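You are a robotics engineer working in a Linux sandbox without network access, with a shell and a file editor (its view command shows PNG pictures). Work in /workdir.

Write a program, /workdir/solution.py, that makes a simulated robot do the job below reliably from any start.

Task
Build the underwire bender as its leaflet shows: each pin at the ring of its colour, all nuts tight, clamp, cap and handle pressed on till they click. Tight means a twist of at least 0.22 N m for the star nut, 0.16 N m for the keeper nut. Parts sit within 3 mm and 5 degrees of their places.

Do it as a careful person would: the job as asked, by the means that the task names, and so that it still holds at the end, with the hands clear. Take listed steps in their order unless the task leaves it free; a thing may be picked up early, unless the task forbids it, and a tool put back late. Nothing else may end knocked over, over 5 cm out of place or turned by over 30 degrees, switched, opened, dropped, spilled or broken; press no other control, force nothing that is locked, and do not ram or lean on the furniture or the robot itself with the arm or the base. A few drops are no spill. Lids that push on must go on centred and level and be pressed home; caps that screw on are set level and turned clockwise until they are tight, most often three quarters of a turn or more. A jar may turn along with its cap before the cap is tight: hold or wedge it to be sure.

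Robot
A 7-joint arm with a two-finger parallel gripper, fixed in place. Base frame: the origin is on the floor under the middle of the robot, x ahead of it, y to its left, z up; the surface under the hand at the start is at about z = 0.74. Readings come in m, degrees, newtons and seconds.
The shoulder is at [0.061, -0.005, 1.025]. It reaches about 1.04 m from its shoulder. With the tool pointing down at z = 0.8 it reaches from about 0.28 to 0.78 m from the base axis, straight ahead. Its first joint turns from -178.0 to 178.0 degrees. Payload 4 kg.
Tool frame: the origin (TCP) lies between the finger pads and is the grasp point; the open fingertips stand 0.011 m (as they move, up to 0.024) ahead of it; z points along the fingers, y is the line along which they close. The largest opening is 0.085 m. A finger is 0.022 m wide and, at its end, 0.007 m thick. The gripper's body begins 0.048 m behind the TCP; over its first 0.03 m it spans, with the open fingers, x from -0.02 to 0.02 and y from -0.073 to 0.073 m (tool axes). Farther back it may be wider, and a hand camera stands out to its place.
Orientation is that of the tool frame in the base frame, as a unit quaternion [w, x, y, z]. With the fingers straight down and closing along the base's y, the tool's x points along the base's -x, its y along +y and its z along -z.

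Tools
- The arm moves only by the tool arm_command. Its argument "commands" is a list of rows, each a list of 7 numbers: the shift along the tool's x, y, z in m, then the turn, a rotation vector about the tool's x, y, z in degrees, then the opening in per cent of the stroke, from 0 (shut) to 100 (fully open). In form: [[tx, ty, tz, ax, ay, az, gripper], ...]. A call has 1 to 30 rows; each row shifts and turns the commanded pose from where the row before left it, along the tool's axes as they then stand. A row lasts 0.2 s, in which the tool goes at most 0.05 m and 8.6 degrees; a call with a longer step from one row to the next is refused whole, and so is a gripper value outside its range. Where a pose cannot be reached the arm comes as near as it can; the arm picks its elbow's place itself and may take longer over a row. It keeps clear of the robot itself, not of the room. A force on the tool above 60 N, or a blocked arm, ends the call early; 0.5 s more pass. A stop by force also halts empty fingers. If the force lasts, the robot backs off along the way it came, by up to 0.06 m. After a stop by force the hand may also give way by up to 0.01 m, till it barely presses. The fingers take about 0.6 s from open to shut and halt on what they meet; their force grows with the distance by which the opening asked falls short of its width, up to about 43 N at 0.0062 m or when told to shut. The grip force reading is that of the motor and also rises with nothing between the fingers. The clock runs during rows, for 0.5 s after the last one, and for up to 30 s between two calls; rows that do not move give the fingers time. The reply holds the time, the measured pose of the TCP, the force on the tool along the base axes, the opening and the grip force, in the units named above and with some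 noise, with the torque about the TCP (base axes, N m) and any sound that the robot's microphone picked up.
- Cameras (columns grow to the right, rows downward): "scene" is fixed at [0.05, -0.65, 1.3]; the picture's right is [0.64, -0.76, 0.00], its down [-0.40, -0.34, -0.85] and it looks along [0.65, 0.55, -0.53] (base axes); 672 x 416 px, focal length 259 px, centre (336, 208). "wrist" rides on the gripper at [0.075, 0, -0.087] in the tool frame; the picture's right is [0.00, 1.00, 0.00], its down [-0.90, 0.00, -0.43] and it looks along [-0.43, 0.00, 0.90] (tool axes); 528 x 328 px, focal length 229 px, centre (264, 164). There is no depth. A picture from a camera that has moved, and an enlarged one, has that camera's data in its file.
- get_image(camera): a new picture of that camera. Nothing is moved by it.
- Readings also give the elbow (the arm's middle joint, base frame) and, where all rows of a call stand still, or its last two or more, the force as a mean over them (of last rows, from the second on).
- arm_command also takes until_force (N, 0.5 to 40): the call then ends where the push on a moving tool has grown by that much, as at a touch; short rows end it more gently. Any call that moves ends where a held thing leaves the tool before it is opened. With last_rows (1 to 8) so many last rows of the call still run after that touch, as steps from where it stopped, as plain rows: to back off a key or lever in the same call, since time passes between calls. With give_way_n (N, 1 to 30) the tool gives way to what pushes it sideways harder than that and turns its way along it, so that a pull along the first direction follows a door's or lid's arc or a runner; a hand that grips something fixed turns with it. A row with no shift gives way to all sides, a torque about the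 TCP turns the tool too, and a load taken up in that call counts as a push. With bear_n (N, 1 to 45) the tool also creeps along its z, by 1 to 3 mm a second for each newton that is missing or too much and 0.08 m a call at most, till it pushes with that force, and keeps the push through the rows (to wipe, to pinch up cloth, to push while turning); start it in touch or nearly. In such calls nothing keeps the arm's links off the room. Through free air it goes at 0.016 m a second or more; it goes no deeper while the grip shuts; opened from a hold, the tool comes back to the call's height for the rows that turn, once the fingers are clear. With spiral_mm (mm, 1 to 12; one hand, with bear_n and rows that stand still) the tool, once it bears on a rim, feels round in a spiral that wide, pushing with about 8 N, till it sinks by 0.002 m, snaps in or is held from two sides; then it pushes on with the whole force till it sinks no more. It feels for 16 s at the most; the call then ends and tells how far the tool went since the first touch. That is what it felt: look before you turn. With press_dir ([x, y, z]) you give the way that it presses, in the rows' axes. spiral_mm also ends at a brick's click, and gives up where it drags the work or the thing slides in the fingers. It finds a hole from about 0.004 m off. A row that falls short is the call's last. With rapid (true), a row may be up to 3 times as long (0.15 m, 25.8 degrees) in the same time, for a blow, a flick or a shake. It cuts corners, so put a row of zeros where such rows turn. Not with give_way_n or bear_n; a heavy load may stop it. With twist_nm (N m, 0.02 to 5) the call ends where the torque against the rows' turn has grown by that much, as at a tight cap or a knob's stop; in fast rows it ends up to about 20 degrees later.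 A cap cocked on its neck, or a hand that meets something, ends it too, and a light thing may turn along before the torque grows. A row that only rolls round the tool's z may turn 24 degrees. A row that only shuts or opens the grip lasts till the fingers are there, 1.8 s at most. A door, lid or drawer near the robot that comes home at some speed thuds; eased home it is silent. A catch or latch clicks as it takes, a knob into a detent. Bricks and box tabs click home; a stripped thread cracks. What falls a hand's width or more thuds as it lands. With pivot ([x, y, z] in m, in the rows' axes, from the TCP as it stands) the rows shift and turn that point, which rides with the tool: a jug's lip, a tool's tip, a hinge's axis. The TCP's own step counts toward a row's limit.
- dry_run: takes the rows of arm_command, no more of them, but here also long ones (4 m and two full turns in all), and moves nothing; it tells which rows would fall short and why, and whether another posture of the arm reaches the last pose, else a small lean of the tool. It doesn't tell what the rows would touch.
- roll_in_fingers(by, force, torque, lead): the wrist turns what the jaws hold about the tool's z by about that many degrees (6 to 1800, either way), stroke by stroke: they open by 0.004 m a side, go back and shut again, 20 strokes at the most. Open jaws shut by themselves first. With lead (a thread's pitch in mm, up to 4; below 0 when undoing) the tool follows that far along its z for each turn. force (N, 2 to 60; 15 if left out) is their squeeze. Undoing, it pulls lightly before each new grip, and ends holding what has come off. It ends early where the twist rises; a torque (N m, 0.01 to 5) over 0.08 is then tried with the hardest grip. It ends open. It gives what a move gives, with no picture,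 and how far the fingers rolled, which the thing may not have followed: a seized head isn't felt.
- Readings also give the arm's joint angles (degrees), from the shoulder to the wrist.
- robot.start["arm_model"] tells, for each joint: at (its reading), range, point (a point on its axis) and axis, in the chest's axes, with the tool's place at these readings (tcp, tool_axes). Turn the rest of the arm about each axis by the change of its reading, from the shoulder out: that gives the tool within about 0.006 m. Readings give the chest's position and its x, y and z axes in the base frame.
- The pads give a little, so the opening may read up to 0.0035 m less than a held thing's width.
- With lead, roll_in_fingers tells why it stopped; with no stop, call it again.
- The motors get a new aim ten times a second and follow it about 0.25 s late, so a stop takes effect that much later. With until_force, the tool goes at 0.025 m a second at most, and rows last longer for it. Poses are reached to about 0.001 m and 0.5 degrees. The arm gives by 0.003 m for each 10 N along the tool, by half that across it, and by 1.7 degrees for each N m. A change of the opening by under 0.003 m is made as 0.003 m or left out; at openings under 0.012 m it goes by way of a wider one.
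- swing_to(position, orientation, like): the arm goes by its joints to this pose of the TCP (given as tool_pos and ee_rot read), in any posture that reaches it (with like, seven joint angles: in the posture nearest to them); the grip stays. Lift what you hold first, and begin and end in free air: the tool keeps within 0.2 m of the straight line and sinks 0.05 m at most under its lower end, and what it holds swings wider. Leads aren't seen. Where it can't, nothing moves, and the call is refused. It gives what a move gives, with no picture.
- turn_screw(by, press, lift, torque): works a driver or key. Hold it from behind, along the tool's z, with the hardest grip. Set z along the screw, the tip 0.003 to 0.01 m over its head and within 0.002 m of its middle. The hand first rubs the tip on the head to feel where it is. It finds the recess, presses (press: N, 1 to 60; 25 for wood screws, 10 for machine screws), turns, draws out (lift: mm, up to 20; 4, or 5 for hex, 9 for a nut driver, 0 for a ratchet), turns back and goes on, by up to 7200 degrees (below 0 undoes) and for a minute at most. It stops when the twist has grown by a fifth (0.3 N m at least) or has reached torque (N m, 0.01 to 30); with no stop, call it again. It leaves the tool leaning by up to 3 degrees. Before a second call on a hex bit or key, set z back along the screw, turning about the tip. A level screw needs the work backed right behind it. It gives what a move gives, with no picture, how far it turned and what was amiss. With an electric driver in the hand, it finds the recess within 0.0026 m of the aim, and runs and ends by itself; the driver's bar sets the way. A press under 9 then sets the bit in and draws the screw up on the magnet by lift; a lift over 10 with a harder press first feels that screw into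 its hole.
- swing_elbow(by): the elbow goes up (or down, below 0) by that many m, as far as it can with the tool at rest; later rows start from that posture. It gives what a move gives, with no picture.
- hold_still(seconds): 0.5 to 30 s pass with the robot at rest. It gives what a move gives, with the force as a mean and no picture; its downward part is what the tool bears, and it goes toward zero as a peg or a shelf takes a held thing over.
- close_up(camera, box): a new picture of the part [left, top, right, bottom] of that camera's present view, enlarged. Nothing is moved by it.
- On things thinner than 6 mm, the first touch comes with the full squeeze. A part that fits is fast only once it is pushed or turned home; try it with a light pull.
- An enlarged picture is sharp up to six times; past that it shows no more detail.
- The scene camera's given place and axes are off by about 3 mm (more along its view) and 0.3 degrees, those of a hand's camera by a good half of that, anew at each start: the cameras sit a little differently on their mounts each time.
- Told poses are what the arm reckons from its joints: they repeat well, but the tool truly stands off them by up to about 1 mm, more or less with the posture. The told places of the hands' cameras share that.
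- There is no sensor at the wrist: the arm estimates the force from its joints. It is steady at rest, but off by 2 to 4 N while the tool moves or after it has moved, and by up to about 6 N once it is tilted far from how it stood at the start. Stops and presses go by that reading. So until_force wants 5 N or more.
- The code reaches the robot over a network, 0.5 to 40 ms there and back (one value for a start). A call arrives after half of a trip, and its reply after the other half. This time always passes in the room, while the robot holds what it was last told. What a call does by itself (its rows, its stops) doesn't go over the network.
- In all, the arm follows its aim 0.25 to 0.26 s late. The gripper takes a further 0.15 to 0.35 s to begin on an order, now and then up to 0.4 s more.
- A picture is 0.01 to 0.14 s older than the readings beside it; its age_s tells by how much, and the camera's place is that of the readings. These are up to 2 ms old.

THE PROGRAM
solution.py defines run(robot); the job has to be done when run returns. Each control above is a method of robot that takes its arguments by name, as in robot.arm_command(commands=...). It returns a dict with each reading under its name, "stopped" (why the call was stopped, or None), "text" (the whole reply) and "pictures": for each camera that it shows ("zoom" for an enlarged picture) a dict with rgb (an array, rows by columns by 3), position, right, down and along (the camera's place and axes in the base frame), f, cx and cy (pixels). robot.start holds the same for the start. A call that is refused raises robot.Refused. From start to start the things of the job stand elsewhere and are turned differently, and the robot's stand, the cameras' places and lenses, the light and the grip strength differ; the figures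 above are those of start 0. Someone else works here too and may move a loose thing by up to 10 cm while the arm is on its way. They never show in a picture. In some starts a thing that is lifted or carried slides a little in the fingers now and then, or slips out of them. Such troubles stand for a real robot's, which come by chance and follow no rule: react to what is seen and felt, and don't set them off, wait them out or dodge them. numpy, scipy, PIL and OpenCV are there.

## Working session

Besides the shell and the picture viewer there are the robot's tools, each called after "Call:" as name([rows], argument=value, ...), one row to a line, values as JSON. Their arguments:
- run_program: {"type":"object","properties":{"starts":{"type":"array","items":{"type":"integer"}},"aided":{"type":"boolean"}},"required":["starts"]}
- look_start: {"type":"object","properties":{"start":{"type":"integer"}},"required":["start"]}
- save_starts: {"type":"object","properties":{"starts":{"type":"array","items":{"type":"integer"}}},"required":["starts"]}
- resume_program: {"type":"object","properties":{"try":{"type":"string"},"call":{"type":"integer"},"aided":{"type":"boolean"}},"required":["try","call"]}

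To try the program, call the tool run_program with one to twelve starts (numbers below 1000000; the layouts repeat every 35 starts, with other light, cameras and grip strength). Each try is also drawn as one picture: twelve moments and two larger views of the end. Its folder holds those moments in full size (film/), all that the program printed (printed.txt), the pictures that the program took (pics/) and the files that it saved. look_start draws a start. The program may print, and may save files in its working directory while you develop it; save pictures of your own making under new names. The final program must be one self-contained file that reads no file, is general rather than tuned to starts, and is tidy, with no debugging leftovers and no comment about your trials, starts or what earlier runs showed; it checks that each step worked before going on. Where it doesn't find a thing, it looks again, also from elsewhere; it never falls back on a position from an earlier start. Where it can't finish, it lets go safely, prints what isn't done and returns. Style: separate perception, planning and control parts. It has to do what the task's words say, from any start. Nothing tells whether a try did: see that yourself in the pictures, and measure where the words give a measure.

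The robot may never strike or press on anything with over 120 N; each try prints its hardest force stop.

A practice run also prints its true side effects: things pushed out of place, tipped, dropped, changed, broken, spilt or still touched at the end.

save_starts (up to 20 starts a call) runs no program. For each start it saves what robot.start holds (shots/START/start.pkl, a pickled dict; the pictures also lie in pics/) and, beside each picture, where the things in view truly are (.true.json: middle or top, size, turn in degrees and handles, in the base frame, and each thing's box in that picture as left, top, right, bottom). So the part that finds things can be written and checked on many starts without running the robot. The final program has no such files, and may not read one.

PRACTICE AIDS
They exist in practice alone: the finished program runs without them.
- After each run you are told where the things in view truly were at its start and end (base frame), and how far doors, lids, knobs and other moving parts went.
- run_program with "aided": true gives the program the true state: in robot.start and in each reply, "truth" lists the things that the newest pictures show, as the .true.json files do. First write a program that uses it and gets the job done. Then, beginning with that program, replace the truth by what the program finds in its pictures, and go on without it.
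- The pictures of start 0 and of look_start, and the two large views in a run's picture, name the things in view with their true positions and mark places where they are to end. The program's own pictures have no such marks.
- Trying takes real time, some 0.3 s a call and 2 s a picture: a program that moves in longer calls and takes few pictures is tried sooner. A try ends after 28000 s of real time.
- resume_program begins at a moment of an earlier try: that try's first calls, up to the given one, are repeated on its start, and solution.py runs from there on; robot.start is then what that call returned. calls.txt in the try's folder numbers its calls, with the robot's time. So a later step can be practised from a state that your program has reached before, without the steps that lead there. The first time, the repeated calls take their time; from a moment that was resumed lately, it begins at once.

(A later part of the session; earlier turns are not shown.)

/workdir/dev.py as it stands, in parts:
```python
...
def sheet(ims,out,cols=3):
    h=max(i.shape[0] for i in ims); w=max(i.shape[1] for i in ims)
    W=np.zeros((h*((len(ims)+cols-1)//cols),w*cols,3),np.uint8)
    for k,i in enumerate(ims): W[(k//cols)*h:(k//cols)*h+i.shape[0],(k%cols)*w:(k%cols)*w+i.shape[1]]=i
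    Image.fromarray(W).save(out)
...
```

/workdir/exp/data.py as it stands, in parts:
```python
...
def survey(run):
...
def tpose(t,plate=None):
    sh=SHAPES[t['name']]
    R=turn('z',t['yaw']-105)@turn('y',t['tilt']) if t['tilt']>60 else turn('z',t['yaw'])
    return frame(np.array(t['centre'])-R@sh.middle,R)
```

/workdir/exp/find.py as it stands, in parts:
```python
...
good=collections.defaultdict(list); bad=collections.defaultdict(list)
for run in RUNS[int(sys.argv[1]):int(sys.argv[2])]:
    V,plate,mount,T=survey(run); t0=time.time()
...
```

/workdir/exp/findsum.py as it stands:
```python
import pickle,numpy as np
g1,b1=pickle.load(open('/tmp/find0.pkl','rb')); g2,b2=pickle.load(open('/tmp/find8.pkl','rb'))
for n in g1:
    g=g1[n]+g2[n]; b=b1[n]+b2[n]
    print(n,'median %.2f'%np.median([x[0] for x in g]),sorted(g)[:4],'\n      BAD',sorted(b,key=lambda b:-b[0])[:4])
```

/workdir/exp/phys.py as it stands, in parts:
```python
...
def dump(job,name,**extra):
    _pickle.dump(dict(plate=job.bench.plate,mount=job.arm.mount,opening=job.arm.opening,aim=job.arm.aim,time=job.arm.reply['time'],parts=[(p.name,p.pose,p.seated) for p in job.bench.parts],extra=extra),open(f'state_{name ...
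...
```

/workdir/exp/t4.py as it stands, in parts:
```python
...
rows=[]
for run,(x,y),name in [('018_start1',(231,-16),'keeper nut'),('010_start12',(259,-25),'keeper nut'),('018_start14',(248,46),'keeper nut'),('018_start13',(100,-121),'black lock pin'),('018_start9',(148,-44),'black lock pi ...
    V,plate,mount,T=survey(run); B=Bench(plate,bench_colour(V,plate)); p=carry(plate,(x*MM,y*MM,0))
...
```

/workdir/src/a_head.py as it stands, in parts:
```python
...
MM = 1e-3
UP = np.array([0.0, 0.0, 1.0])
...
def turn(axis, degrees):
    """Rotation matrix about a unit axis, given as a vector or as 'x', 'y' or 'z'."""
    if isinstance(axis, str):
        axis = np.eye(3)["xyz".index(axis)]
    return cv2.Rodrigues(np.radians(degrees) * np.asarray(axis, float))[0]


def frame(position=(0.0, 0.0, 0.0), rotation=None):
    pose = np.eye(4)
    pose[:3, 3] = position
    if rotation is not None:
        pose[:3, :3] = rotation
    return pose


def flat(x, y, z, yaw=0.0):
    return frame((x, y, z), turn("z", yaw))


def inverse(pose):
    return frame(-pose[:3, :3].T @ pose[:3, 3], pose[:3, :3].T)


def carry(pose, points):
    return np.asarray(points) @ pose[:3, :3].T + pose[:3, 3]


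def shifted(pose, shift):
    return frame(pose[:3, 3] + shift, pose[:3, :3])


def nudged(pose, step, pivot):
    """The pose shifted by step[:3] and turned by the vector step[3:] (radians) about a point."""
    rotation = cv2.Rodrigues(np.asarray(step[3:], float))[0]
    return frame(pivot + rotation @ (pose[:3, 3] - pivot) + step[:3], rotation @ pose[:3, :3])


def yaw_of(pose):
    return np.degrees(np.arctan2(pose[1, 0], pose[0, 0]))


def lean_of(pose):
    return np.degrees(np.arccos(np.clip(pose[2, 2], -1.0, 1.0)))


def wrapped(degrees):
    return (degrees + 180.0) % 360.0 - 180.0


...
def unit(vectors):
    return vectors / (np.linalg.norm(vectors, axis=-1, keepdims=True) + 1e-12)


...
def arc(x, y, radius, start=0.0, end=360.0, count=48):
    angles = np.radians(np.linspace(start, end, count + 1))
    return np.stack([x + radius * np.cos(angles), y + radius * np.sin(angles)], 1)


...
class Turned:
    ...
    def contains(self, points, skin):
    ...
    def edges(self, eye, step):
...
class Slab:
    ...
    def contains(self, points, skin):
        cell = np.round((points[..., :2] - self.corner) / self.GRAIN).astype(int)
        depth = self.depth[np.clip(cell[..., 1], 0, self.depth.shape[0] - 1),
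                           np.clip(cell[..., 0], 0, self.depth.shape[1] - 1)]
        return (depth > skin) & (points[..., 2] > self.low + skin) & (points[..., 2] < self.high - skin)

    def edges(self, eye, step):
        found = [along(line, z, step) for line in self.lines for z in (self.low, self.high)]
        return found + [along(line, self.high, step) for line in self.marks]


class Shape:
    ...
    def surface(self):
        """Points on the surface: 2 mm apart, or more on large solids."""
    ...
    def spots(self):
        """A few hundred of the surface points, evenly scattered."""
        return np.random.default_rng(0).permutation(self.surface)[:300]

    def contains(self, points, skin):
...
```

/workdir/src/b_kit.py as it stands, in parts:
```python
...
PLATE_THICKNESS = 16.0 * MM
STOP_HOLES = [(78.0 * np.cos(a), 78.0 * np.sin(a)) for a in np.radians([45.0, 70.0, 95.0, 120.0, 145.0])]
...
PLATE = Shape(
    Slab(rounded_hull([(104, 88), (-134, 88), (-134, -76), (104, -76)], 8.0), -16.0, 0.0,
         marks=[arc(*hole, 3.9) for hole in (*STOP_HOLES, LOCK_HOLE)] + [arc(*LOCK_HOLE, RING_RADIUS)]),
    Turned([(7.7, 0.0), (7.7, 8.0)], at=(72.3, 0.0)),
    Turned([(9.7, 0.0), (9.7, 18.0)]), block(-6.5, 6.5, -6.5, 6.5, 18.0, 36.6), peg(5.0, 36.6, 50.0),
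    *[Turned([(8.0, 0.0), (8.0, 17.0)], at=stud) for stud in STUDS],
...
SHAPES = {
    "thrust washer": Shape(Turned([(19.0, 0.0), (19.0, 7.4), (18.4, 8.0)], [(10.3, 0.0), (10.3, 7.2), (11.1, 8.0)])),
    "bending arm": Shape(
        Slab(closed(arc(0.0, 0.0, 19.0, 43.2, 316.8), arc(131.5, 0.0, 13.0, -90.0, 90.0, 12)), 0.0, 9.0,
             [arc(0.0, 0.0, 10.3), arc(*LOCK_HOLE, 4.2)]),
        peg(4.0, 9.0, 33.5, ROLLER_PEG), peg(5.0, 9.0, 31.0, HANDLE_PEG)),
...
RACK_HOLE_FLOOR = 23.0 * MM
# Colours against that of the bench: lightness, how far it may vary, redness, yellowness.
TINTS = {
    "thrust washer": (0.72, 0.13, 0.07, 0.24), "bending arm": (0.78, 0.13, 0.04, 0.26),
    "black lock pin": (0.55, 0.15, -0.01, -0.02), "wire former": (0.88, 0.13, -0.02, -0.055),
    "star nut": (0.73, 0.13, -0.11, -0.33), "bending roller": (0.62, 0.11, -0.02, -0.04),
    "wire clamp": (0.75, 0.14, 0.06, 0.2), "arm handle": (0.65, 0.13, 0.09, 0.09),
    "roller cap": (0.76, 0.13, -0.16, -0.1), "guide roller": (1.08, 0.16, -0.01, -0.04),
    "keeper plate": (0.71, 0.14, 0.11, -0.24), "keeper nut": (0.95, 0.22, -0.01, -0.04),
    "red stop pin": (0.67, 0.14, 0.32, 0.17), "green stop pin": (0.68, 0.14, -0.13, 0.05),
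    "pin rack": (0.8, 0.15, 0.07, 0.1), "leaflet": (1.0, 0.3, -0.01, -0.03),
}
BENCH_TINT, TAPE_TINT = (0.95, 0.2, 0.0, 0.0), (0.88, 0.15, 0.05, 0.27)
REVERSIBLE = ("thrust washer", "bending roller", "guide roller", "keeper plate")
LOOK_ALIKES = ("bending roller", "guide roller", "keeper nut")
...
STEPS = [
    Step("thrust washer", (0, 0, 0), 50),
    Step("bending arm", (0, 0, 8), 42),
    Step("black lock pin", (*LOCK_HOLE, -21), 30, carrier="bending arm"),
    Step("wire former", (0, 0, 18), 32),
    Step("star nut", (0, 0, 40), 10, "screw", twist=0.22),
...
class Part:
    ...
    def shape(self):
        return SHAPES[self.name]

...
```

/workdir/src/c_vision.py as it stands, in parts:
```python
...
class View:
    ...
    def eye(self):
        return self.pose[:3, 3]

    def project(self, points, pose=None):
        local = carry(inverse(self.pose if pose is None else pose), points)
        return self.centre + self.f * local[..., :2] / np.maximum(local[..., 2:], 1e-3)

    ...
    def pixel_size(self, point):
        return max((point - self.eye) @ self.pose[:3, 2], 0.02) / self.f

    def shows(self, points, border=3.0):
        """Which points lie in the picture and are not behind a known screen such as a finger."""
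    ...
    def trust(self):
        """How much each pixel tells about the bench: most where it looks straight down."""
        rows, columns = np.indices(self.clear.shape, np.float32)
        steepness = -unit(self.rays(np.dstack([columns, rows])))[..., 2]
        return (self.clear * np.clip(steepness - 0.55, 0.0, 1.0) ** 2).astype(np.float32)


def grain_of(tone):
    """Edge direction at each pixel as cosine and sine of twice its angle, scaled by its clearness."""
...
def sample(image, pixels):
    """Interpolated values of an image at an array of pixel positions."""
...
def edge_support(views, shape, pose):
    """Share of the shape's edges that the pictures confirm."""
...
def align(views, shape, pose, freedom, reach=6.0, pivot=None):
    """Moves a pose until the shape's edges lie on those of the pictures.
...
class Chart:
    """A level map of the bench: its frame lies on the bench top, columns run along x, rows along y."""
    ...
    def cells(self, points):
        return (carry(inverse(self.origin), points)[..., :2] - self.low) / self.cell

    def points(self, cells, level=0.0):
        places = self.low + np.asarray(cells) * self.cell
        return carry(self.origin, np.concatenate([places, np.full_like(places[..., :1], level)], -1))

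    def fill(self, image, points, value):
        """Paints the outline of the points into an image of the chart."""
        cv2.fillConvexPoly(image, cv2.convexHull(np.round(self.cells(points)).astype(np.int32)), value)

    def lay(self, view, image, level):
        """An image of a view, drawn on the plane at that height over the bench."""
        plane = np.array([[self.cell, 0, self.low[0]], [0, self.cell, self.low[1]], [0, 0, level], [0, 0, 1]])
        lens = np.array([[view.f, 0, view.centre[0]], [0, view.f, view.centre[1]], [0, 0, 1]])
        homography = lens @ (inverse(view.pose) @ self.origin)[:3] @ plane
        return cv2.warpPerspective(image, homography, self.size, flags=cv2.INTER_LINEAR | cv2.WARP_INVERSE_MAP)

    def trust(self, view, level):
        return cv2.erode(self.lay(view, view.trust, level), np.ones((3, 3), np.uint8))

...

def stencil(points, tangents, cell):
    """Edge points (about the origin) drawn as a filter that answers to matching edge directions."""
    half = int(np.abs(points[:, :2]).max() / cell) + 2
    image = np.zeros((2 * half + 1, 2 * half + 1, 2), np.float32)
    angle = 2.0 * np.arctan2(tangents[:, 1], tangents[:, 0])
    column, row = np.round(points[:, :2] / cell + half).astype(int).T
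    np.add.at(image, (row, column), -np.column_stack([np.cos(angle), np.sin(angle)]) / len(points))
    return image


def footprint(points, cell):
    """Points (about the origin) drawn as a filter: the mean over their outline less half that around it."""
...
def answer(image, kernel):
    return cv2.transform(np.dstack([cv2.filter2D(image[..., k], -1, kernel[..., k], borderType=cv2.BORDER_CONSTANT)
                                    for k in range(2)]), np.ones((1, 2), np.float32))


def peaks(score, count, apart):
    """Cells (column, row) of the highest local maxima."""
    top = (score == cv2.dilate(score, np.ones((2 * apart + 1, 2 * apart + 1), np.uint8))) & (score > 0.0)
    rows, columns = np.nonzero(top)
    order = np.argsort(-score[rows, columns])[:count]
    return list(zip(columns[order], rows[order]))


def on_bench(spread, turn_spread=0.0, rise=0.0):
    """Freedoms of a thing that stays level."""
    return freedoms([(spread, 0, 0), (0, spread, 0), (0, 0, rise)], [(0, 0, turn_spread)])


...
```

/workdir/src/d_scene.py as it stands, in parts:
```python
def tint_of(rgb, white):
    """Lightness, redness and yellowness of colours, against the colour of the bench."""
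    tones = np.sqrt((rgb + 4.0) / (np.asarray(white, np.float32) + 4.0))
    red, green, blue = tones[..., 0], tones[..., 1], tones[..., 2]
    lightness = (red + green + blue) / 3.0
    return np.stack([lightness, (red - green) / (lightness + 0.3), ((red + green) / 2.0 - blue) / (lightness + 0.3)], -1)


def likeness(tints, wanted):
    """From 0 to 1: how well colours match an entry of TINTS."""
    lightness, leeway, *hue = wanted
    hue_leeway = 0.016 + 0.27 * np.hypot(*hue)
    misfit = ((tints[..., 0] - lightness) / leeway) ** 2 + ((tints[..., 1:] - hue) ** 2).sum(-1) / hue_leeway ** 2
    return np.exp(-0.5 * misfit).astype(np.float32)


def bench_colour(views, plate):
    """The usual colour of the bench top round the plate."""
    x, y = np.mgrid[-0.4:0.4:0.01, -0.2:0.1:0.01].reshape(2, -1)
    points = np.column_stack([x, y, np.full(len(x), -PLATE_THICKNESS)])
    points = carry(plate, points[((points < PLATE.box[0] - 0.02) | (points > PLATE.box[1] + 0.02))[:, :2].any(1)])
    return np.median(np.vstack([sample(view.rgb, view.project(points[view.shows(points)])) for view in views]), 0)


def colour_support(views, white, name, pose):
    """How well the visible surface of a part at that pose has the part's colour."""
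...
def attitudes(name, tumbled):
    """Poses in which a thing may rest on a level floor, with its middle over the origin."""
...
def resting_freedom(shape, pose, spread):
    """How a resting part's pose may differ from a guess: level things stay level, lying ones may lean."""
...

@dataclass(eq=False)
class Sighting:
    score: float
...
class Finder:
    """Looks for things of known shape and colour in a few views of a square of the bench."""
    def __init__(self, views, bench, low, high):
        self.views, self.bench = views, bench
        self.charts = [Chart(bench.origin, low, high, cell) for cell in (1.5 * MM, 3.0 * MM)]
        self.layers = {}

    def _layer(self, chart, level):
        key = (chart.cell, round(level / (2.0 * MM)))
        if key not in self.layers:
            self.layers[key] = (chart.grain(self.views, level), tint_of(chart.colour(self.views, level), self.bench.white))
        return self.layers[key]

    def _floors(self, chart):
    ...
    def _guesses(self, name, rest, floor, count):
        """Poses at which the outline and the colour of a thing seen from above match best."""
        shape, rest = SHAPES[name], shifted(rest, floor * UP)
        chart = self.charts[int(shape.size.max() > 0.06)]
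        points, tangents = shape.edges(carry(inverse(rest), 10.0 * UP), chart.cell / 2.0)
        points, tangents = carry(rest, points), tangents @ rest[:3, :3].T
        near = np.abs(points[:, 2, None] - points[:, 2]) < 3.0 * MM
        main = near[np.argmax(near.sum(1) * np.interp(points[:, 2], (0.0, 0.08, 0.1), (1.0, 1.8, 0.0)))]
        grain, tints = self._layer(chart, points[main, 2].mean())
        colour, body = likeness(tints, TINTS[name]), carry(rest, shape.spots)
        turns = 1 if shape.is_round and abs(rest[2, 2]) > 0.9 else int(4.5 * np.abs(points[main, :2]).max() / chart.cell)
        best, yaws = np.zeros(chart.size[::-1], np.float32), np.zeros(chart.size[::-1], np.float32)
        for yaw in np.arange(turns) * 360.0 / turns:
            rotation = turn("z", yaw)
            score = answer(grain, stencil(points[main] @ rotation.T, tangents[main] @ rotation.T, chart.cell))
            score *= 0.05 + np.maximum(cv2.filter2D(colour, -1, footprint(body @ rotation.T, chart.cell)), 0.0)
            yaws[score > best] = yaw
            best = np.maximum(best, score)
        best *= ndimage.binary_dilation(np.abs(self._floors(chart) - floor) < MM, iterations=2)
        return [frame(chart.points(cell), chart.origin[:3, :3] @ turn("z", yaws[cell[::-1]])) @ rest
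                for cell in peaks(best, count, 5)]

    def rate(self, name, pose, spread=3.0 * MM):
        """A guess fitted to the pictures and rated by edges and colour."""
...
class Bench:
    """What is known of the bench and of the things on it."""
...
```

View /workdir/v/a.png

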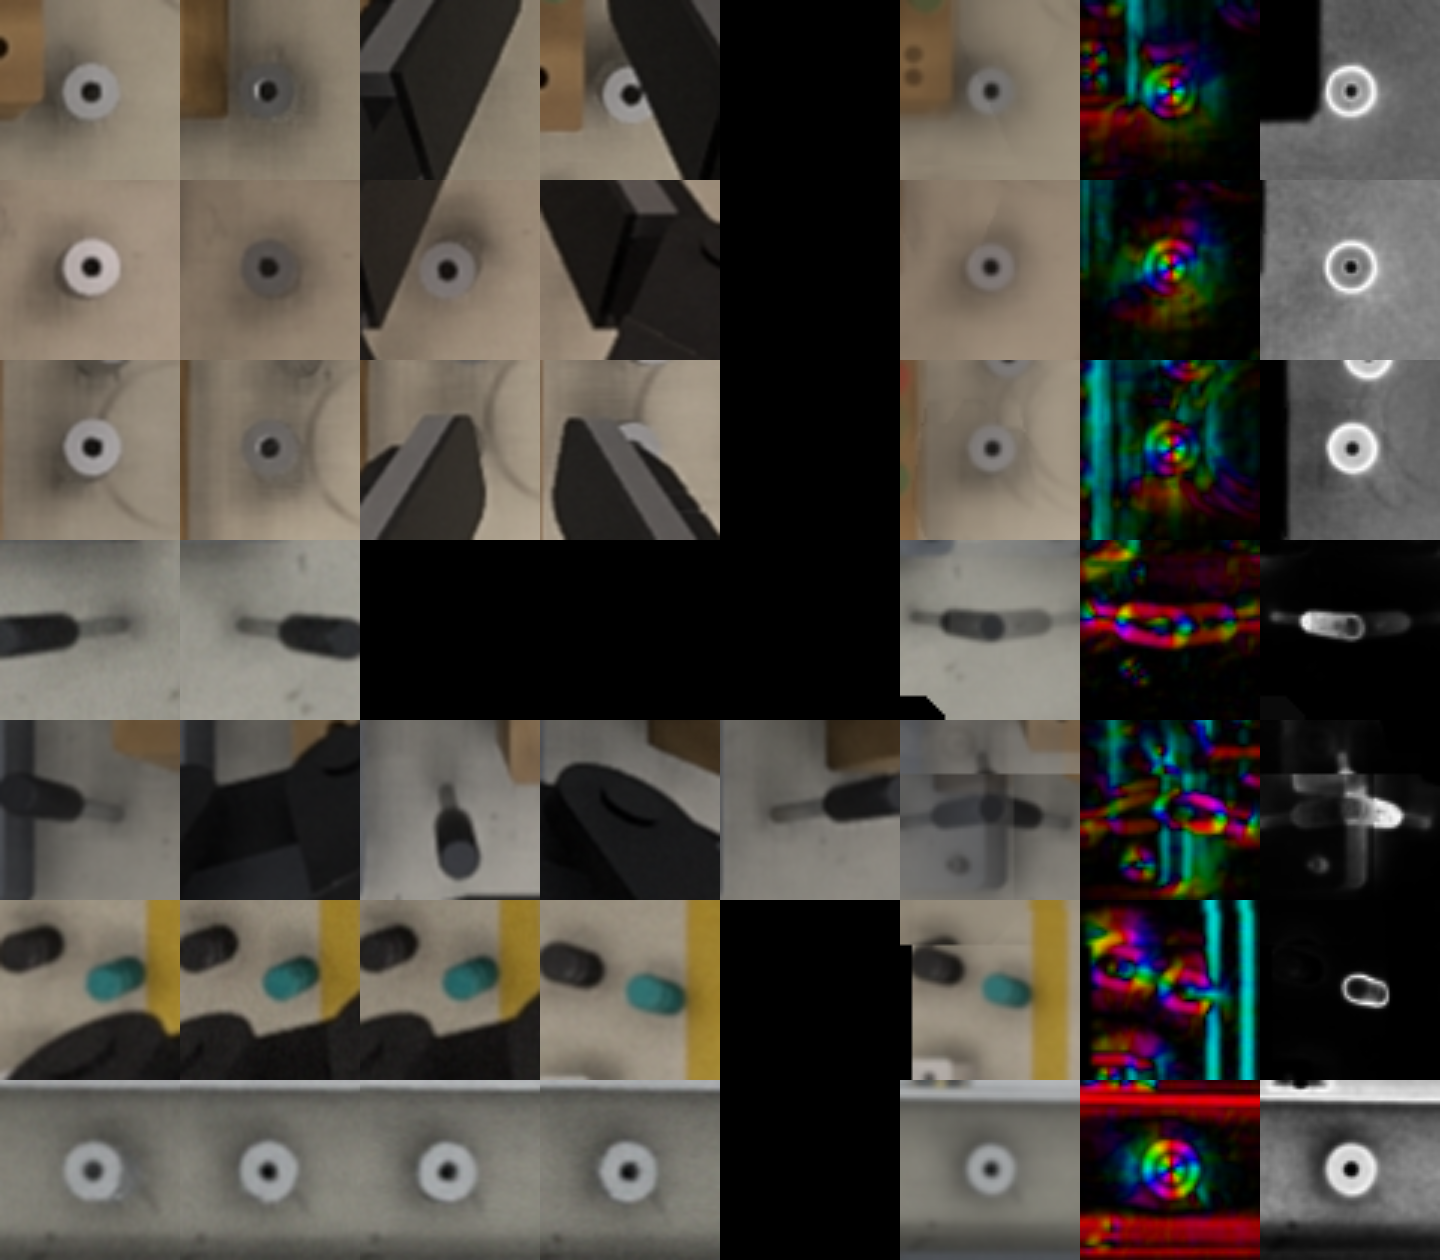

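```bash
cd /workdir && cat > exp/col.py <<'EOF'
from exp.data import *
import collections
C=collections.defaultdict(list)
def interior(v,sh,pose,white,name):
    s=sh.surface
    if name=='black lock pin': s=s[s[:,2]>0.03]
    if 'stop' in name: s=s[s[:,2]>0.012]
    W=carry(pose,s)
    if v.shows(W[::7]).mean()<0.8: return
    px=np.round(v.project(W)).astype(int); m=np.zeros(v.size[::-1],np.uint8); px=px[((px>=0)&(px<v.size)).all(1)]; m[px[:,1],px[:,0]]=1
    k=int(2.5*MM/v.pixel_size(W[0]))*2+1
    m=cv2.erode(cv2.morphologyEx(m,cv2.MORPH_CLOSE,np.ones((k,k),np.uint8)),np.ones((4,4),np.uint8))
    if m.sum()>8: t=tint_of(v.smooth[m>0],white); C[name].append(t[np.random.randint(len(t),size=40)])
for run in RUNS:
    if run[9:] in ('5','13'): continue
    V,plate,mount,T=survey(run); white=bench_colour(V,plate)
    for t in T:
        if t['name'] not in SHAPES or (t['tilt']>20 and t['name']!='arm handle'): continue
        sh=SHAPES[t['name']]; pose=tpose(t); pose=align(V,sh,pose,on_bench(2*MM,2.0),3.0)
        for v in V: interior(v,sh,pose,white,t['name'])
    for v in V:
        interior(v,SHAPES['pin rack'],plate@flat(0.1885,0.04,-0.016),white,'pin rack')
        for n,P in (('tape',np.column_stack([np.full(40,0.367),np.linspace(-0.2,0.2,40),np.full(40,-0.016)])),('bench',np.column_stack([np.random.uniform(0.22,0.35,200),np.random.uniform(-0.2,0.28,200),np.full(200,-0.016)])),
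                    ('red ring',np.column_stack([arc(*STOP_HOLES[3],7.5)*MM,np.zeros(49)])),('green ring',np.column_stack([arc(*STOP_HOLES[1],7.5)*MM,np.zeros(49)]))):
            W=carry(plate,P); C[n].append(tint_of(sample(v.smooth,v.project(W[v.shows(W)])),white))
np.set_printoptions(precision=3)
for n,c in C.items():
    c=np.vstack(c); print('%16s'%n,np.median(c,0),np.percentile(c,10,0),np.percentile(c,90,0))
EOF
python3 exp/col.py
```

```text
   thrust washer [0.72  0.079 0.312] [0.626 0.071 0.261] [0.829 0.089 0.356]
     bending arm [0.83  0.053 0.353] [0.717 0.04  0.228] [0.901 0.06  0.408]
  black lock pin [ 0.55  -0.011 -0.04 ] [ 0.479 -0.02  -0.056] [ 0.63   0.002 -0.008]
  green stop pin [ 0.674 -0.246 -0.007] [ 0.572 -0.271 -0.024] [ 0.733 -0.2    0.034]
    red stop pin [0.682 0.438 0.168] [0.598 0.39  0.145] [0.727 0.493 0.204]
     wire former [ 0.879 -0.022 -0.057] [ 0.79  -0.028 -0.066] [ 0.961 -0.014 -0.045]
    guide roller [ 1.119 -0.015 -0.047] [ 0.822 -0.019 -0.053] [ 1.211 -0.008 -0.03 ]
    keeper plate [ 0.729  0.124 -0.251] [ 0.614  0.11  -0.265] [ 0.831  0.136 -0.226]
        star nut [ 0.72  -0.118 -0.346] [ 0.62  -0.134 -0.37 ] [ 0.782 -0.096 -0.31 ]
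      arm handle [0.662 0.115 0.125] [0.561 0.09  0.077] [0.754 0.13  0.157]
      keeper nut [ 0.892 -0.021 -0.058] [ 0.735 -0.026 -0.07 ] [ 1.124 -0.005 -0.013]
      roller cap [ 0.751 -0.274 -0.185] [ 0.664 -0.317 -0.21 ] [ 0.821 -0.216 -0.137]
  bending roller [ 0.615 -0.026 -0.065] [ 0.534 -0.033 -0.075] [ 0.68  -0.015 -0.04 ]
      wire clamp [0.702 0.079 0.322] [0.624 0.067 0.24 ] [0.828 0.089 0.361]
        pin rack [0.754 0.067 0.118] [0.647 0.038 0.08 ] [0.865 0.09  0.147]
            tape [0.916 0.051 0.292] [0.819 0.044 0.249] [0.988 0.059 0.327]
           bench [ 1.011 -0.004 -0.008] [ 0.878 -0.009 -0.017] [1.112 0.002 0.   ]
        red ring [0.701 0.369 0.127] [0.67  0.266 0.078] [0.796 0.414 0.146]
      green ring [ 0.7   -0.221 -0.024] [ 0.664 -0.248 -0.029] [ 0.739 -0.197 -0.018]
```

```bash
cd /workdir && python3 - <<'EOF'
p='/workdir/src/b_kit.py'; s=open(p).read()
old=s[s.index("TINTS = {"):s.index("REVERSIBLE")]
s=s.replace(old,'''TINTS = {
    "leaflet": (1.0, 0.4, -0.017, -0.047), "pin rack": (0.76, 0.15, 0.067, 0.118),
    "bending arm": (0.82, 0.15, 0.053, 0.34), "wire former": (0.88, 0.14, -0.022, -0.057),
    "keeper plate": (0.73, 0.15, 0.124, -0.25), "star nut": (0.72, 0.14, -0.118, -0.345),
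    "thrust washer": (0.72, 0.16, 0.079, 0.3), "roller cap": (0.75, 0.14, -0.265, -0.18),
    "red stop pin": (0.68, 0.14, 0.42, 0.16), "green stop pin": (0.68, 0.14, -0.235, -0.01),
    "arm handle": (0.66, 0.14, 0.112, 0.12), "wire clamp": (0.72, 0.16, 0.079, 0.3),
    "black lock pin": (0.54, 0.12, -0.015, -0.045), "bending roller": (0.61, 0.11, -0.026, -0.063),
    "guide roller": (1.1, 0.18, -0.015, -0.046), "keeper nut": (0.92, 0.25, -0.02, -0.056),
}
BENCH_TINT, TAPE_TINT = (1.0, 0.2, 0.0, 0.0), (0.9, 0.15, 0.051, 0.29)
''')
open(p,'w').write(s)
p='/workdir/src/c_vision.py'; s=open(p).read()
old=s[s.index("    def trust(self, view, level):"):s.index("def stencil")]
s=s.replace(old,'''    def merge(self, views, layers, level, doubt):
        """Mean of layers that the views gave for that height; it fades where their trust is under the doubt."""
        total, weights = 0.0, doubt
        for view, layer in zip(views, layers):
            weight = cv2.erode(self.lay(view, view.trust, level), np.ones((3, 3), np.uint8))
            weight = weight.reshape(weight.shape + (1,) * (layer.ndim - 2))
            total, weights = total + weight * layer, weights + weight
        return total / weights

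    def grain(self, views, level):
        """Edge directions that the views agree on at that height."""
        layers = (grain_of(self.lay(view, np.sqrt(view.smooth + 8.0), level)) for view in views)
        return cv2.GaussianBlur(self.merge(views, layers, level, 0.004), (0, 0), 0.8)


''')
open(p,'w').write(s)
p='/workdir/src/d_scene.py'; s=open(p).read()
s=s.replace("hue_leeway = 0.016 + 0.27 * np.hypot(*hue)","hue_leeway = 0.009 + 0.25 * np.hypot(*hue)")
s=s.replace('''        self.layers = {}

    def _layer(self, chart, level):
        key = (chart.cell, round(level / (2.0 * MM)))
        if key not in self.layers:
            self.layers[key] = (chart.grain(self.views, level), tint_of(chart.colour(self.views, level), self.bench.white))
        return self.layers[key]
''','''        self.tints = [tint_of(view.smooth, bench.white) for view in views]

    def _colour(self, chart, name, level):
        """From 0 to 1 for each cell: whether all views show the thing's colour at that height."""
        layers = (chart.lay(view, np.log1p(8.0 * likeness(tints, TINTS[name])), level) for view, tints in zip(self.views, self.tints))
        return np.expm1(chart.merge(self.views, layers, level, 0.001)) / 8.0
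''')
s=s.replace('''        grain, tints = self._layer(chart, points[main, 2].mean())
        colour, body = likeness(tints, TINTS[name]), carry(rest, shape.spots)
''','''        level, body = points[main, 2].mean(), carry(rest, shape.spots)
        grain, colour = chart.grain(self.views, level), self._colour(chart, name, level - 2.0 * MM)
''')
s=s.replace('''            score = answer(grain, stencil(points[main] @ rotation.T, tangents[main] @ rotation.T, chart.cell))
            score *= 0.05 + np''','''            score = 0.1 + answer(grain, stencil(points[main] @ rotation.T, tangents[main] @ rotation.T, chart.cell))
            score *= 0.05 + np''')
open(p,'w').write(s)
EOF
sed -i "s/^for run in RUNS\[int(sys.argv\[1\]):int(sys.argv\[2\])\]:/for run in RUNS[int(sys.argv[1]):int(sys.argv[2])]:\n    if run[9:] in ('5','13'): continue/" exp/find.py
export OMP_NUM_THREADS=1 OPENBLAS_NUM_THREADS=1; (python3 exp/find.py 0 8 > /tmp/f1.txt &  python3 exp/find.py 8 15 > /tmp/f2.txt; wait); cat /tmp/f1.txt /tmp/f2.txt | cut -c10- ; python3 exp/findsum.py| sed 's/np.float64//g'
```

```text
0 leaflet 0.71 (0.60) [-12. 146.] pin rack 0.56 (0.18) [189.  40.] 27s
1 leaflet 0.74 (0.66) [-28. 139.] pin rack 0.55 (0.17) [188.  40.] 26s
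2 leaflet 0.77 (0.61) [ 25. 168.] pin rack 0.56 (0.23) [188.  40.] 34s
3 leaflet 0.77 (0.58) [-39. 175.] pin rack 0.56 (0.18) [188.  40.] 28s
4 leaflet 0.74 (0.65) [-16. 157.] pin rack 0.54 (0.07) [188.  40.] 27s
6 leaflet 0.77 (0.67) [ -2. 158.] pin rack 0.53 (0.18) [188.  40.] 24s
7 leaflet 0.77 (0.60) [-102.  138.] pin rack 0.53 (0.13) [188.  40.] 23s
8 leaflet 0.76 (0.59) [-12. 166.] pin rack 0.54 (0.22) [188.  40.] 28s
9 leaflet 0.74 (0.42) [ 17. 157.] pin rack 0.54 (0.37) [188.  40.] 25s
10 leaflet 0.73 (0.64) [-11. 165.] pin rack 0.52 (0.23) [188.  40.] 30s
11 leaflet 0.72 (0.57) [-16. 145.] pin rack 0.54 (0.15) [188.  40.] 30s
12 leaflet 0.75 (0.55) [-49. 175.] pin rack 0.54 (0.15) [188.  40.] 33s
14 leaflet 0.75 (0.57) [-25. 162.] pin rack 0.55 (0.18) [188.  40.] 25s
bending arm median 0.69 [(0.67, '10', [-177, -3]), (0.67, '2', [-158, 30]), (0.68, '11', [-181, -19]), (0.68, '12', [-69, -128])] 
      BAD [(0.27, '0', [-240, -54]), (0.25, '8', [-389, -11]), (0.25, '10', [-174, -82]), (0.22, '3', [-389, 36])]
wire former median 0.68 [(0.54, '10', [-321, 175]), (0.6, '6', [-320, 170]), (0.63, '8', [-349, 192]), (0.67, '12', [-211, 51])] 
      BAD [(0.31, '8', [397, -234]), (0.3, '2', [430, -237]), (0.3, '8', [372, -235]), (0.29, '6', [432, -236])]
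keeper plate median 0.67 [(0.56, '12', [303, 175]), (0.58, '10', [262, 95]), (0.6, '9', [246, -121]), (0.62, '0', [298, 151])] 
      BAD [(0.05, '6', [-84, -217]), (0.04, '4', [-79, -216]), (0.04, '6', 'star nut'), (0.04, '8', [48, -221])]
star nut median 0.64 [(0.55, '10', [-255, -33]), (0.58, '7', [-242, -116]), (0.6, '6', [-253, -68]), (0.62, '1', [-244, -27])] 
      BAD [(0.05, '14', 'roller ca'), (0.04, '3', 'bending r'), (0.04, '7', 'bending r'), (0.04, '9', 'bending r')]
thrust washer median 0.65 [(0.6, '14', [-18, 116]), (0.62, '6', [31, -149]), (0.63, '10', [-165, -145]), (0.63, '12', [-370, 175])] 
      BAD [(0.35, '4', [-499, -2]), (0.35, '11', [-500, -1]), (0.35, '12', [-498, -1]), (0.34, '0', [-499, -1])]
roller cap median 0.52 [(0.45, '4', [-390, -83]), (0.49, '0', [-383, 18]), (0.49, '10', [-371, 40]), (0.5, '6', [-403, -18])] 
      BAD [(0.06, '7', 'bending r'), (0.06, '9', 'bending r'), (0.05, '3', 'bending r'), (0.04, '4', 'bending r')]
red stop pin median 0.58 [(0.53, '10', [188, 84]), (0.55, '0', [189, 83]), (0.55, '11', [188, 83]), (0.57, '4', [187, 84])] 
      BAD [(0.05, '3', 'green sto'), (0.05, '4', 'green sto'), (0.05, '6', 'green sto'), (0.05, '6', [187, -16])]
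green stop pin median 0.51 [(0.46, '10', [188, 40]), (0.5, '0', [189, 39]), (0.5, '12', [188, 40]), (0.51, '11', [188, 39])] 
      BAD [(0.01, '2', [212, -8]), (0.01, '2', 'red stop '), (0.01, '6', 'red stop '), (0.01, '8', 'red stop ')]
arm handle median 0.52 [(0.42, '3', [241, 98]), (0.43, '12', [144, 121]), (0.45, '4', [249, 185]), (0.47, '7', [278, 123])] 
      BAD [(0.44, '1', [199, 74]), (0.44, '14', [200, 74]), (0.42, '0', 'red stop '), (0.41, '11', 'red stop ')]
wire clamp median 0.49 [(0, '10', [-242, -178]), (0, '12', [-261, -165]), (0, '14', [-222, -136]), (0.48, '4', [-171, -97])] 
      BAD [(0.52, '11', [-507, -6]), (0.5, '1', 'balance w'), (0.49, '14', [-507, -6]), (0.48, '0', [-502, 2])]
black lock pin median 0.38 [(0, '7', [117, -55]), (0.26, '10', [197, -36]), (0.34, '1', [61, -113]), (0.34, '6', [147, -5])] 
      BAD [(0.51, '3', [468, 142]), (0.49, '8', [-75, -229]), (0.43, '10', [471, 143]), (0.42, '2', [472, 146])]
bending roller median 0.56 [(0.45, '10', [-261, -104]), (0.52, '4', [-277, -141]), (0.52, '6', [-313, -7]), (0.53, '0', [-301, -35])] 
      BAD [(0.39, '8', [258, -223]), (0.38, '11', [498, 151]), (0.36, '8', [486, 148]), (0.35, '3', [256, -239])]
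guide roller median 0.66 [(0, '0', [238, -130]), (0, '4', [238, -148]), (0, '7', [-13, -159]), (0.59, '9', [-9, -126])] 
      BAD [(0.47, '3', 'end stop'), (0.45, '1', 'end stop'), (0.44, '2', [-434, -65]), (0.44, '3', 'end stop')]
keeper nut median 0.53 [(0, '1', [231, -16]), (0, '11', [358, 37]), (0, '14', [248, 46]), (0, '2', [239, 13])] 
      BAD [(0.6, '6', [295, 12]), (0.6, '7', 'guide rol'), (0.59, '3', [312, 86]), (0.59, '6', 'guide rol')]
```

```bash
cd /workdir && cat > exp/t5.py <<'EOF'
from exp.data import *
V,plate,mount,T=survey('018_start1'); B=Bench(plate,bench_colour(V,plate))
F=Finder(V,B,(0.1,-0.2),(0.45,0.2))
for name in ('keeper nut','guide roller'):
  for g in F._guesses(name,np.eye(4)@attitudes(name,False)[0],0.0,6):
    s=F.rate(name,g); print(name,(inverse(plate)@g)[:3,3]*1e3,(inverse(plate)@s.pose)[:3,3]*1e3,'%.2f %.2f'%(edge_support(V,SHAPES[name],s.pose),colour_support(V,B.white,name,s.pose)))
print([(t['name'],np.round(carry(inverse(plate),t['centre'])*1e3)) for t in T if t['name'] in LOOK_ALIKES])
EOF
python3 exp/t5.py
```

```text
keeper nut [209.5 -83.  -16. ] [210.01 -83.18 -16.07] 0.70 0.49
keeper nut [302.5  68.5 -16. ] [302.88  67.45 -17.47] 0.72 0.50
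keeper nut [235. -14. -16.] [236.74 -13.34 -16.12] 0.47 0.43
keeper nut [380.5 -26.  -16. ] [379.82 -27.61 -16.04] 0.81 0.43
keeper nut [ 268. -137.  -16.] [ 266.72 -136.69  -15.91] 0.56 0.38
keeper nut [151. 154. -16.] [151.09 152.36 -16.2 ] 0.44 0.60
guide roller [304.   68.5 -16. ] [303.81  67.97 -15.94] 0.84 0.64
guide roller [208. -83. -16.] [208.26 -83.15 -15.68] 0.83 0.66
guide roller [ 263.5 -137.   -16. ] [ 261.7  -137.22  -15.84] 0.82 0.65
guide roller [380.5 -29.  -16. ] [380.81 -27.64 -14.71] 0.67 0.30
guide roller [167.5 154.  -16. ] [170.46 153.98 -16.16] 0.38 0.68
guide roller [232.  -15.5 -16. ] [232.33 -17.18 -15.43] 0.56 0.31
[('bending roller', array([-337., -121.,   -9.])), ('guide roller', array([ 262., -136.,   -9.])), ('guide roller', array([304.,  69.,  -9.])), ('guide roller', array([208., -82.,  -9.])), ('keeper nut', array([231., -16.,  -7.])), ('keeper nut', array([380., -27.,  -7.]))]
```

```bash
cd /workdir && python3 - <<'EOF'
p='/workdir/src/a_head.py'; s=open(p).read()
s=s.replace('''        """A few hundred of the surface points, evenly scattered."""
        return np.random.default_rng(0).permutation(self.surface)[:300]
''','''        """A few hundred points scattered over the bulkiest solid, which bears the thing's colour."""
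        bulk = max(self.solids, key=lambda solid: np.ptp(solid.box, axis=0).prod())
        return np.random.default_rng(0).permutation(self.surface[bulk.contains(self.surface, 0.0)])[:300]
''')
open(p,'w').write(s)
p='/workdir/src/d_scene.py'; s=open(p).read()
old=s[s.index("@dataclass(eq=False)\nclass Sighting"):]
s=s.replace(old,'''def plan_outline(shape, rest, step):
    """Points and tangents of the edges that a resting thing shows from above, at their commonest height."""
    points, tangents = shape.edges(carry(inverse(rest), 10.0 * UP), step)
    points, tangents = carry(rest, points), tangents @ rest[:3, :3].T
    beside = cKDTree(points[:, :2]).query_ball_point(points[:, :2], 1.5 * MM + step)
    topmost = np.array([points[others, 2].max() for others in beside]) < points[:, 2] + 3.0 * MM
    near = (np.abs(points[:, 2, None] - points[:, 2]) < 3.0 * MM) & topmost & (points[:, 2] < 0.1)
    main = near[near.sum(1).argmax()]
    return points[main], tangents[main]


@dataclass(eq=False)
class Sighting:
    score: float
    name: str
    pose: np.ndarray


def rate(views, white, name, pose, spread=3.0 * MM, reach=3.0):
    """A guess fitted to the pictures and rated by its edges and its colour."""
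    shape = SHAPES[name]
    views = [view for view in views if view.shows(carry(pose, shape.spots[:20])).any()]
    if not views:
        return Sighting(0.0, name, pose)
    pose = align(views, shape, pose, resting_freedom(shape, pose, spread), reach)
    return Sighting(edge_support(views, shape, pose) * colour_support(views, white, name, pose) ** 0.5, name, pose)


class Finder:
    """Looks for things of known shape and colour in a few views of a patch of the bench."""

    def __init__(self, views, bench, low, high):
        self.views, self.bench = views, bench
        self.charts = [Chart(bench.origin, low, high, cell) for cell in (1.5 * MM, 3.0 * MM)]
        self.tints = [tint_of(view.smooth, bench.white) for view in views]

    def colour(self, chart, tint, level):
        """From 0 to 1 for each cell: whether all views show that colour at that height."""
        layers = (chart.lay(view, np.log1p(8.0 * likeness(tints, tint)), level) for view, tints in zip(self.views, self.tints))
        return np.expm1(chart.merge(self.views, layers, level, 0.001)) / 8.0

    def _guesses(self, name, rest, floor, count):
        """Poses at which the outline and the colour of a thing seen from above match best."""
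        shape, rest = SHAPES[name], shifted(rest, floor * UP)
        chart = self.charts[int(shape.size.max() > 0.06)]
        points, tangents = plan_outline(shape, rest, chart.cell / 2.0)
        level, body = points[:, 2].mean(), carry(rest, shape.spots)
        grain, colour = chart.grain(self.views, level), self.colour(chart, TINTS[name], level - 2.0 * MM)
        turns = 1 if shape.is_round and abs(rest[2, 2]) > 0.9 else int(4.5 * np.abs(points[:, :2]).max() / chart.cell)
        best, yaws = np.zeros(chart.size[::-1], np.float32), np.zeros(chart.size[::-1], np.float32)
        for yaw in np.arange(turns) * 360.0 / turns:
            rotation = turn("z", yaw)
            score = 0.1 + answer(grain, stencil(points @ rotation.T, tangents @ rotation.T, chart.cell))
            score *= 0.05 + np.maximum(cv2.filter2D(colour, -1, footprint(body @ rotation.T, chart.cell)), 0.0)
            yaws[score > best] = yaw
            best = np.maximum(best, score)
        best *= ndimage.binary_dilation(np.abs(self.bench.floors(chart) - floor) < MM, iterations=2)
        return [frame(chart.points(cell), chart.origin[:3, :3] @ turn("z", yaws[cell[::-1]])) @ rest
                for cell in peaks(best, count, 5)]

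    def sightings(self, name, floors, tumbled, count):
        guesses = [guess for floor in floors for rest in attitudes(name, tumbled)
                   for guess in self._guesses(name, rest, floor, count)]
        if not guesses:
            return []
        found = [rate(self.views, self.bench.white, name, guess) for guess in guesses]
        best = max(found, key=lambda sighting: sighting.score).pose
        if SHAPES[name].is_round and abs(best[2, 2]) < 0.9:
            found += [rate(self.views, self.bench.white, name, guess) for guess in leaning(SHAPES[name], best)]
        return found

    def bench_top(self):
        """Corners of the area that has the bench's colour."""
        chart = self.charts[1]
        plain = ndimage.binary_opening(self.colour(chart, BENCH_TINT, 0.0) > 0.4, iterations=2)
        return chart.points(cv2.convexHull(np.argwhere(plain)[:, ::-1].astype(np.int32))[:, 0])

    def clutter(self):
        """Points on whatever stands on the bench and is none of the known things.

        A column is solid up to the height at which some view sees past it, to the bench or to a known thing.
        """
        chart, behind = self.charts[1], []
        for view, tints in zip(self.views, self.tints):
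            shaded = tints.copy()
            shaded[..., 0] = np.maximum(shaded[..., 0], np.where(shaded[..., 0] > 0.62, 1.0, 0.0))
            plain = (np.hypot(tints[..., 1], tints[..., 2]) < 0.035) & (tints[..., 0] > 0.62)
            mask = (plain | (likeness(tints, TAPE_TINT) > 0.3)).astype(np.float32)
            for points in [carry(self.bench.plate, PLATE.surface)] + [part.points for part in self.bench.located()]:
                points = points[carry(inverse(view.pose), points)[:, 2] > 0.02]
                if len(points):
                    outline = cv2.convexHull(np.round(view.project(points)).astype(np.int32))
                    cv2.fillConvexPoly(mask, outline, 1.0)
                    cv2.polylines(mask, [outline], True, 1.0, 7)
            behind.append(cv2.medianBlur(mask, 5) * view.clear)
        solid = ndimage.binary_erosion(self.bench.floors(chart) == 0.0, iterations=2, border_value=1)
        found = []
        for level in np.arange(4.0 * MM, 0.15, 5.0 * MM):
            seen = sum(chart.lay(view, view.clear, level) > 0.99 for view in self.views)
            free = sum(chart.lay(view, mask, level) > 0.5 for view, mask in zip(self.views, behind))
            above = solid & (free == 0) & (seen > 0)
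            shell = solid & ~ndimage.binary_erosion(above) if found else above & False
            found.append(chart.points(np.argwhere(shell)[:, ::-1], level - 5.0 * MM))
            solid = above
        return np.vstack(found)


def leaning(shape, pose):
    """Guesses for a lying thing that may rest with one end on something."""
    middle, side = carry(pose, shape.middle), unit(np.cross(pose[:3, 2], UP))
    slopes = np.radians([-40.0, -20.0, 20.0, 40.0])
    return [nudged(pose, np.array([*(abs(np.sin(slope)) * shape.size[2] / 2.0 * UP), *(slope * side)]), middle) for slope in slopes]


class Bench:
    """What is known of the bench and of the things on it."""
    SURE = 0.28

    def __init__(self, plate, white):
        self.plate, self.white = plate, white
        self.origin = shifted(plate, -PLATE_THICKNESS * UP)
        self.z = self.origin[2, 3]
        self.parts = [Part("leaflet"), Part("pin rack")] + [Part(step.name) for step in STEPS]
        self.top, self.clutter, self.mistakes = None, np.empty((0, 3)), []

    def located(self):
        return [part for part in self.parts if part.pose is not None]

    def obstacles(self, without=None):
        return np.vstack([carry(self.plate, PLATE.surface), self.clutter,
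                          *[part.points for part in self.located() if part is not without]])

    def floors(self, chart):
        """For each cell the height at which a thing would rest there; negative where none can."""
        floors = np.full(chart.size[::-1], -1.0, np.float32)
        chart.fill(floors, self.top, 0.0)
        chart.fill(floors, carry(self.plate, PLATE.surface), PLATE_THICKNESS)
        for part in self.located():
            if part.name == "pin rack":
                chart.fill(floors, part.points, RACK_HOLE_FLOOR)
            elif not part.seated:
                chart.fill(floors, part.points, -1.0)
        return floors

    def screen(self, view, without=None):
        """Tells a view which known things may hide others."""
        view.screens[1:] = [(PLATE, self.plate)] + [(part.shape, part.pose) for part in self.located() if part is not without]
        return view

    def plausible(self, sighting):
        """A sighting's score, lowered far from the plate; 0 inside a known thing or where it proved wrong."""
        shape = SHAPES[sighting.name]
        middle, points = carry(sighting.pose, shape.middle), carry(sighting.pose, shape.spots)
        if any(name == sighting.name and np.linalg.norm(place - middle) < 8.0 * MM for name, place in self.mistakes):
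            return 0.0
        for other, pose in [(PLATE, self.plate)] + [(part.shape, part.pose) for part in self.located()]:
            inside = other.contains(carry(inverse(pose), points), MM).mean()
            if inside > 0.15 or np.linalg.norm(carry(pose, other.middle) - middle) < 10.0 * MM:
                return 0.0
        return sighting.score * np.interp(abs(carry(inverse(self.plate), middle)[0]), (0.42, 0.5), (1.0, 0.6))

    def find_missing(self, finder, tumbled=False):
        """Looks for all things whose place is unknown, the most striking ones first."""
        for names in [[name] for name in TINTS if name not in LOOK_ALIKES] + [LOOK_ALIKES]:
            missing = [part for part in self.parts if part.name in names and part.pose is None]
            for view in finder.views:
                self.screen(view)
            found = []
            for name in {part.name for part in missing}:
                floors = [0.0, PLATE_THICKNESS] if tumbled else [0.0]
                floors = (floors if tumbled else []) + [RACK_HOLE_FLOOR] if "stop pin" in name else floors
                found += finder.sightings(name, floors, tumbled, 12 if name in LOOK_ALIKES + ("leaflet",) else 5)
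            while missing:
                found = [sighting for sighting in found if any(part.name == sighting.name for part in missing)]
                best = max(found, key=self.plausible, default=None)
                if best is None or self.plausible(best) < self.SURE:
                    break
                part = next(part for part in missing if part.name == best.name)
                part.pose, part.score = best.pose, best.score
                missing.remove(part)
''')
s=s.replace('''            shaded = tints.copy()
            shaded[..., 0] = np.maximum(shaded[..., 0], np.where(shaded[..., 0] > 0.62, 1.0, 0.0))
''','')
open(p,'w').write(s)
EOF
cat > exp/inv.py <<'EOF'
from exp.data import *
runs=[r for r in RUNS if r[9:] not in ('5','13') or r[:3]>'018'] if len(sys.argv)<4 else sys.argv[3:]
for run in runs[int(sys.argv[1])::int(sys.argv[2])]:
    V,plate,mount,T=survey(run); t0=time.time()
    B=Bench(plate,bench_colour(V,plate)); F=Finder(V,B,(-0.54,-0.27),(0.52,0.32)); B.top=F.bench_top()
    B.find_missing(F); B.clutter=F.clutter(); out=[]
    for p in B.parts[2:]:
        if p.pose is None: out.append('MISSING '+p.name); continue
        near=min(T,key=lambda t:np.linalg.norm(t['centre']-p.middle)); d=np.linalg.norm(near['centre']-p.middle)
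        if near['name']!=p.name or d>0.0035 or p.score<0.45 or abs(near['tilt']-lean_of(p.pose))>6 or (not p.is_round and abs(wrapped(yaw_of(p.pose)-near['yaw']))>3): out.append('%s %.2f at %s is %s %.0fmm lean %.0f/%d'%(p.name,p.score,np.round(carry(inverse(plate),p.middle)[:2]*1e3),near['name'],d*1e3,lean_of(p.pose),near['tilt']))
    print(run,'%.0fs'%(time.time()-t0),len(B.clutter),out,flush=True)
    pickle.dump(dict(plate=plate,white=B.white,top=B.top,clutter=B.clutter,parts=[(p.name,p.pose) for p in B.parts]),open(f'runs/{run}/bench.pkl','wb'))
    ch=F.charts[0]; im=ch.merge(V,[ch.lay(v,v.rgb,0.008) for v in V],0.008,1e-6).astype(np.uint8).copy()
    for q in B.clutter[np.argsort(B.clutter[:,2])]:
        c=np.round(ch.cells(q)).astype(int); h=min((q[2]-B.z)/0.1,1); im[max(c[1]-1,0):c[1]+1,max(c[0]-1,0):c[0]+1]=(255*h,255*(1-h),255)
    for p in B.located(): cv2.polylines(im,[cv2.convexHull(np.round(ch.cells(p.points)).astype(np.int32))],True,(0,255,0))
    cv2.polylines(im,[np.round(ch.cells(B.top)).astype(np.int32)],True,(255,0,0))
    Image.fromarray(im[::-1]).save(f'runs/{run}/bench.png')
EOF
export OMP_NUM_THREADS=1 OPENBLAS_NUM_THREADS=1; (python3 exp/inv.py 0 2 > /tmp/f1.txt 2>&1 &  python3 exp/inv.py 1 2 > /tmp/f2.txt 2>&1; wait); cat /tmp/f1.txt /tmp/f2.txt; python3 -c "
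from dev import *
sheet([np.array(Image.open(f'runs/{r}/bench.png')) for r in ('010_start0','018_start4','018_start8','018_start10')],'v/a.png',2)"
```

```text
010_start0 25s 5081 ['black lock pin 0.43 at [ 138. -130.] is black lock pin 1mm lean 0/0', 'guide roller 0.42 at [-435.  -85.] is end stop 11mm lean 0/0']
018_start2 29s 4940 []
018_start4 32s 5034 ['guide roller 0.43 at [-434.  -85.] is end stop 9mm lean 0/0', 'MISSING keeper plate']
010_start7 28s 3316 ['MISSING thrust washer', 'black lock pin 0.34 at [117. -53.] is black lock pin 11mm lean 94/115', 'MISSING star nut', 'MISSING bending roller', 'MISSING guide roller', 'MISSING guide roller', 'MISSING guide roller', 'MISSING keeper plate', 'keeper nut 0.54 at [297.  19.] is keeper nut 104mm lean 0/0', 'MISSING keeper nut']
018_start9 24s 3070 ['MISSING thrust washer', 'guide roller 0.41 at [-434.  -65.] is wire clamp 56mm lean 0/0', 'guide roller 0.34 at [-434.  -78.] is wire clamp 55mm lean 0/0', 'MISSING keeper plate']
018_start11 26s 5205 []
018_start14 27s 5150 ['MISSING wire clamp', 'guide roller 0.43 at [-435.  -65.] is roller cap 140mm lean 0/0', 'MISSING keeper plate', 'keeper nut 0.56 at [256.  93.] is keeper nut 48mm lean 0/0']
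018_start1 25s 5866 ['black lock pin 0.41 at [  61. -113.] is black lock pin 1mm lean 0/0']
018_start3 28s 5024 ['guide roller 0.47 at [-434.  -65.] is end stop 10mm lean 0/0', 'keeper nut 0.57 at [312.  86.] is arm handle 72mm lean 0/88']
018_start6 30s 5282 ['black lock pin 0.42 at [146.  -5.] is black lock pin 1mm lean 0/0', 'keeper nut 0.58 at [295.  12.] is guide roller 55mm lean 0/0']
018_start8 29s 5471 ['black lock pin 0.39 at [169. -87.] is black lock pin 1mm lean 0/0']
018_start10 26s 4042 ['black lock pin 0.41 at [471. 141.] is yellow plug 99mm lean 0/90', 'bending roller 0.45 at [-262. -104.] is bending roller 1mm lean 0/0', 'MISSING wire clamp', 'green stop pin 0.45 at [188.  40.] is green stop pin 0mm lean 0/0']
010_start12 26s 4960 ['black lock pin 0.39 at [228. -96.] is black lock pin 1mm lean 0/0', 'wire clamp 0.30 at [-385.   62.] is star nut 24mm lean 0/0', 'arm handle 0.44 at [144. 121.] is arm handle 0mm lean 0/0']
```

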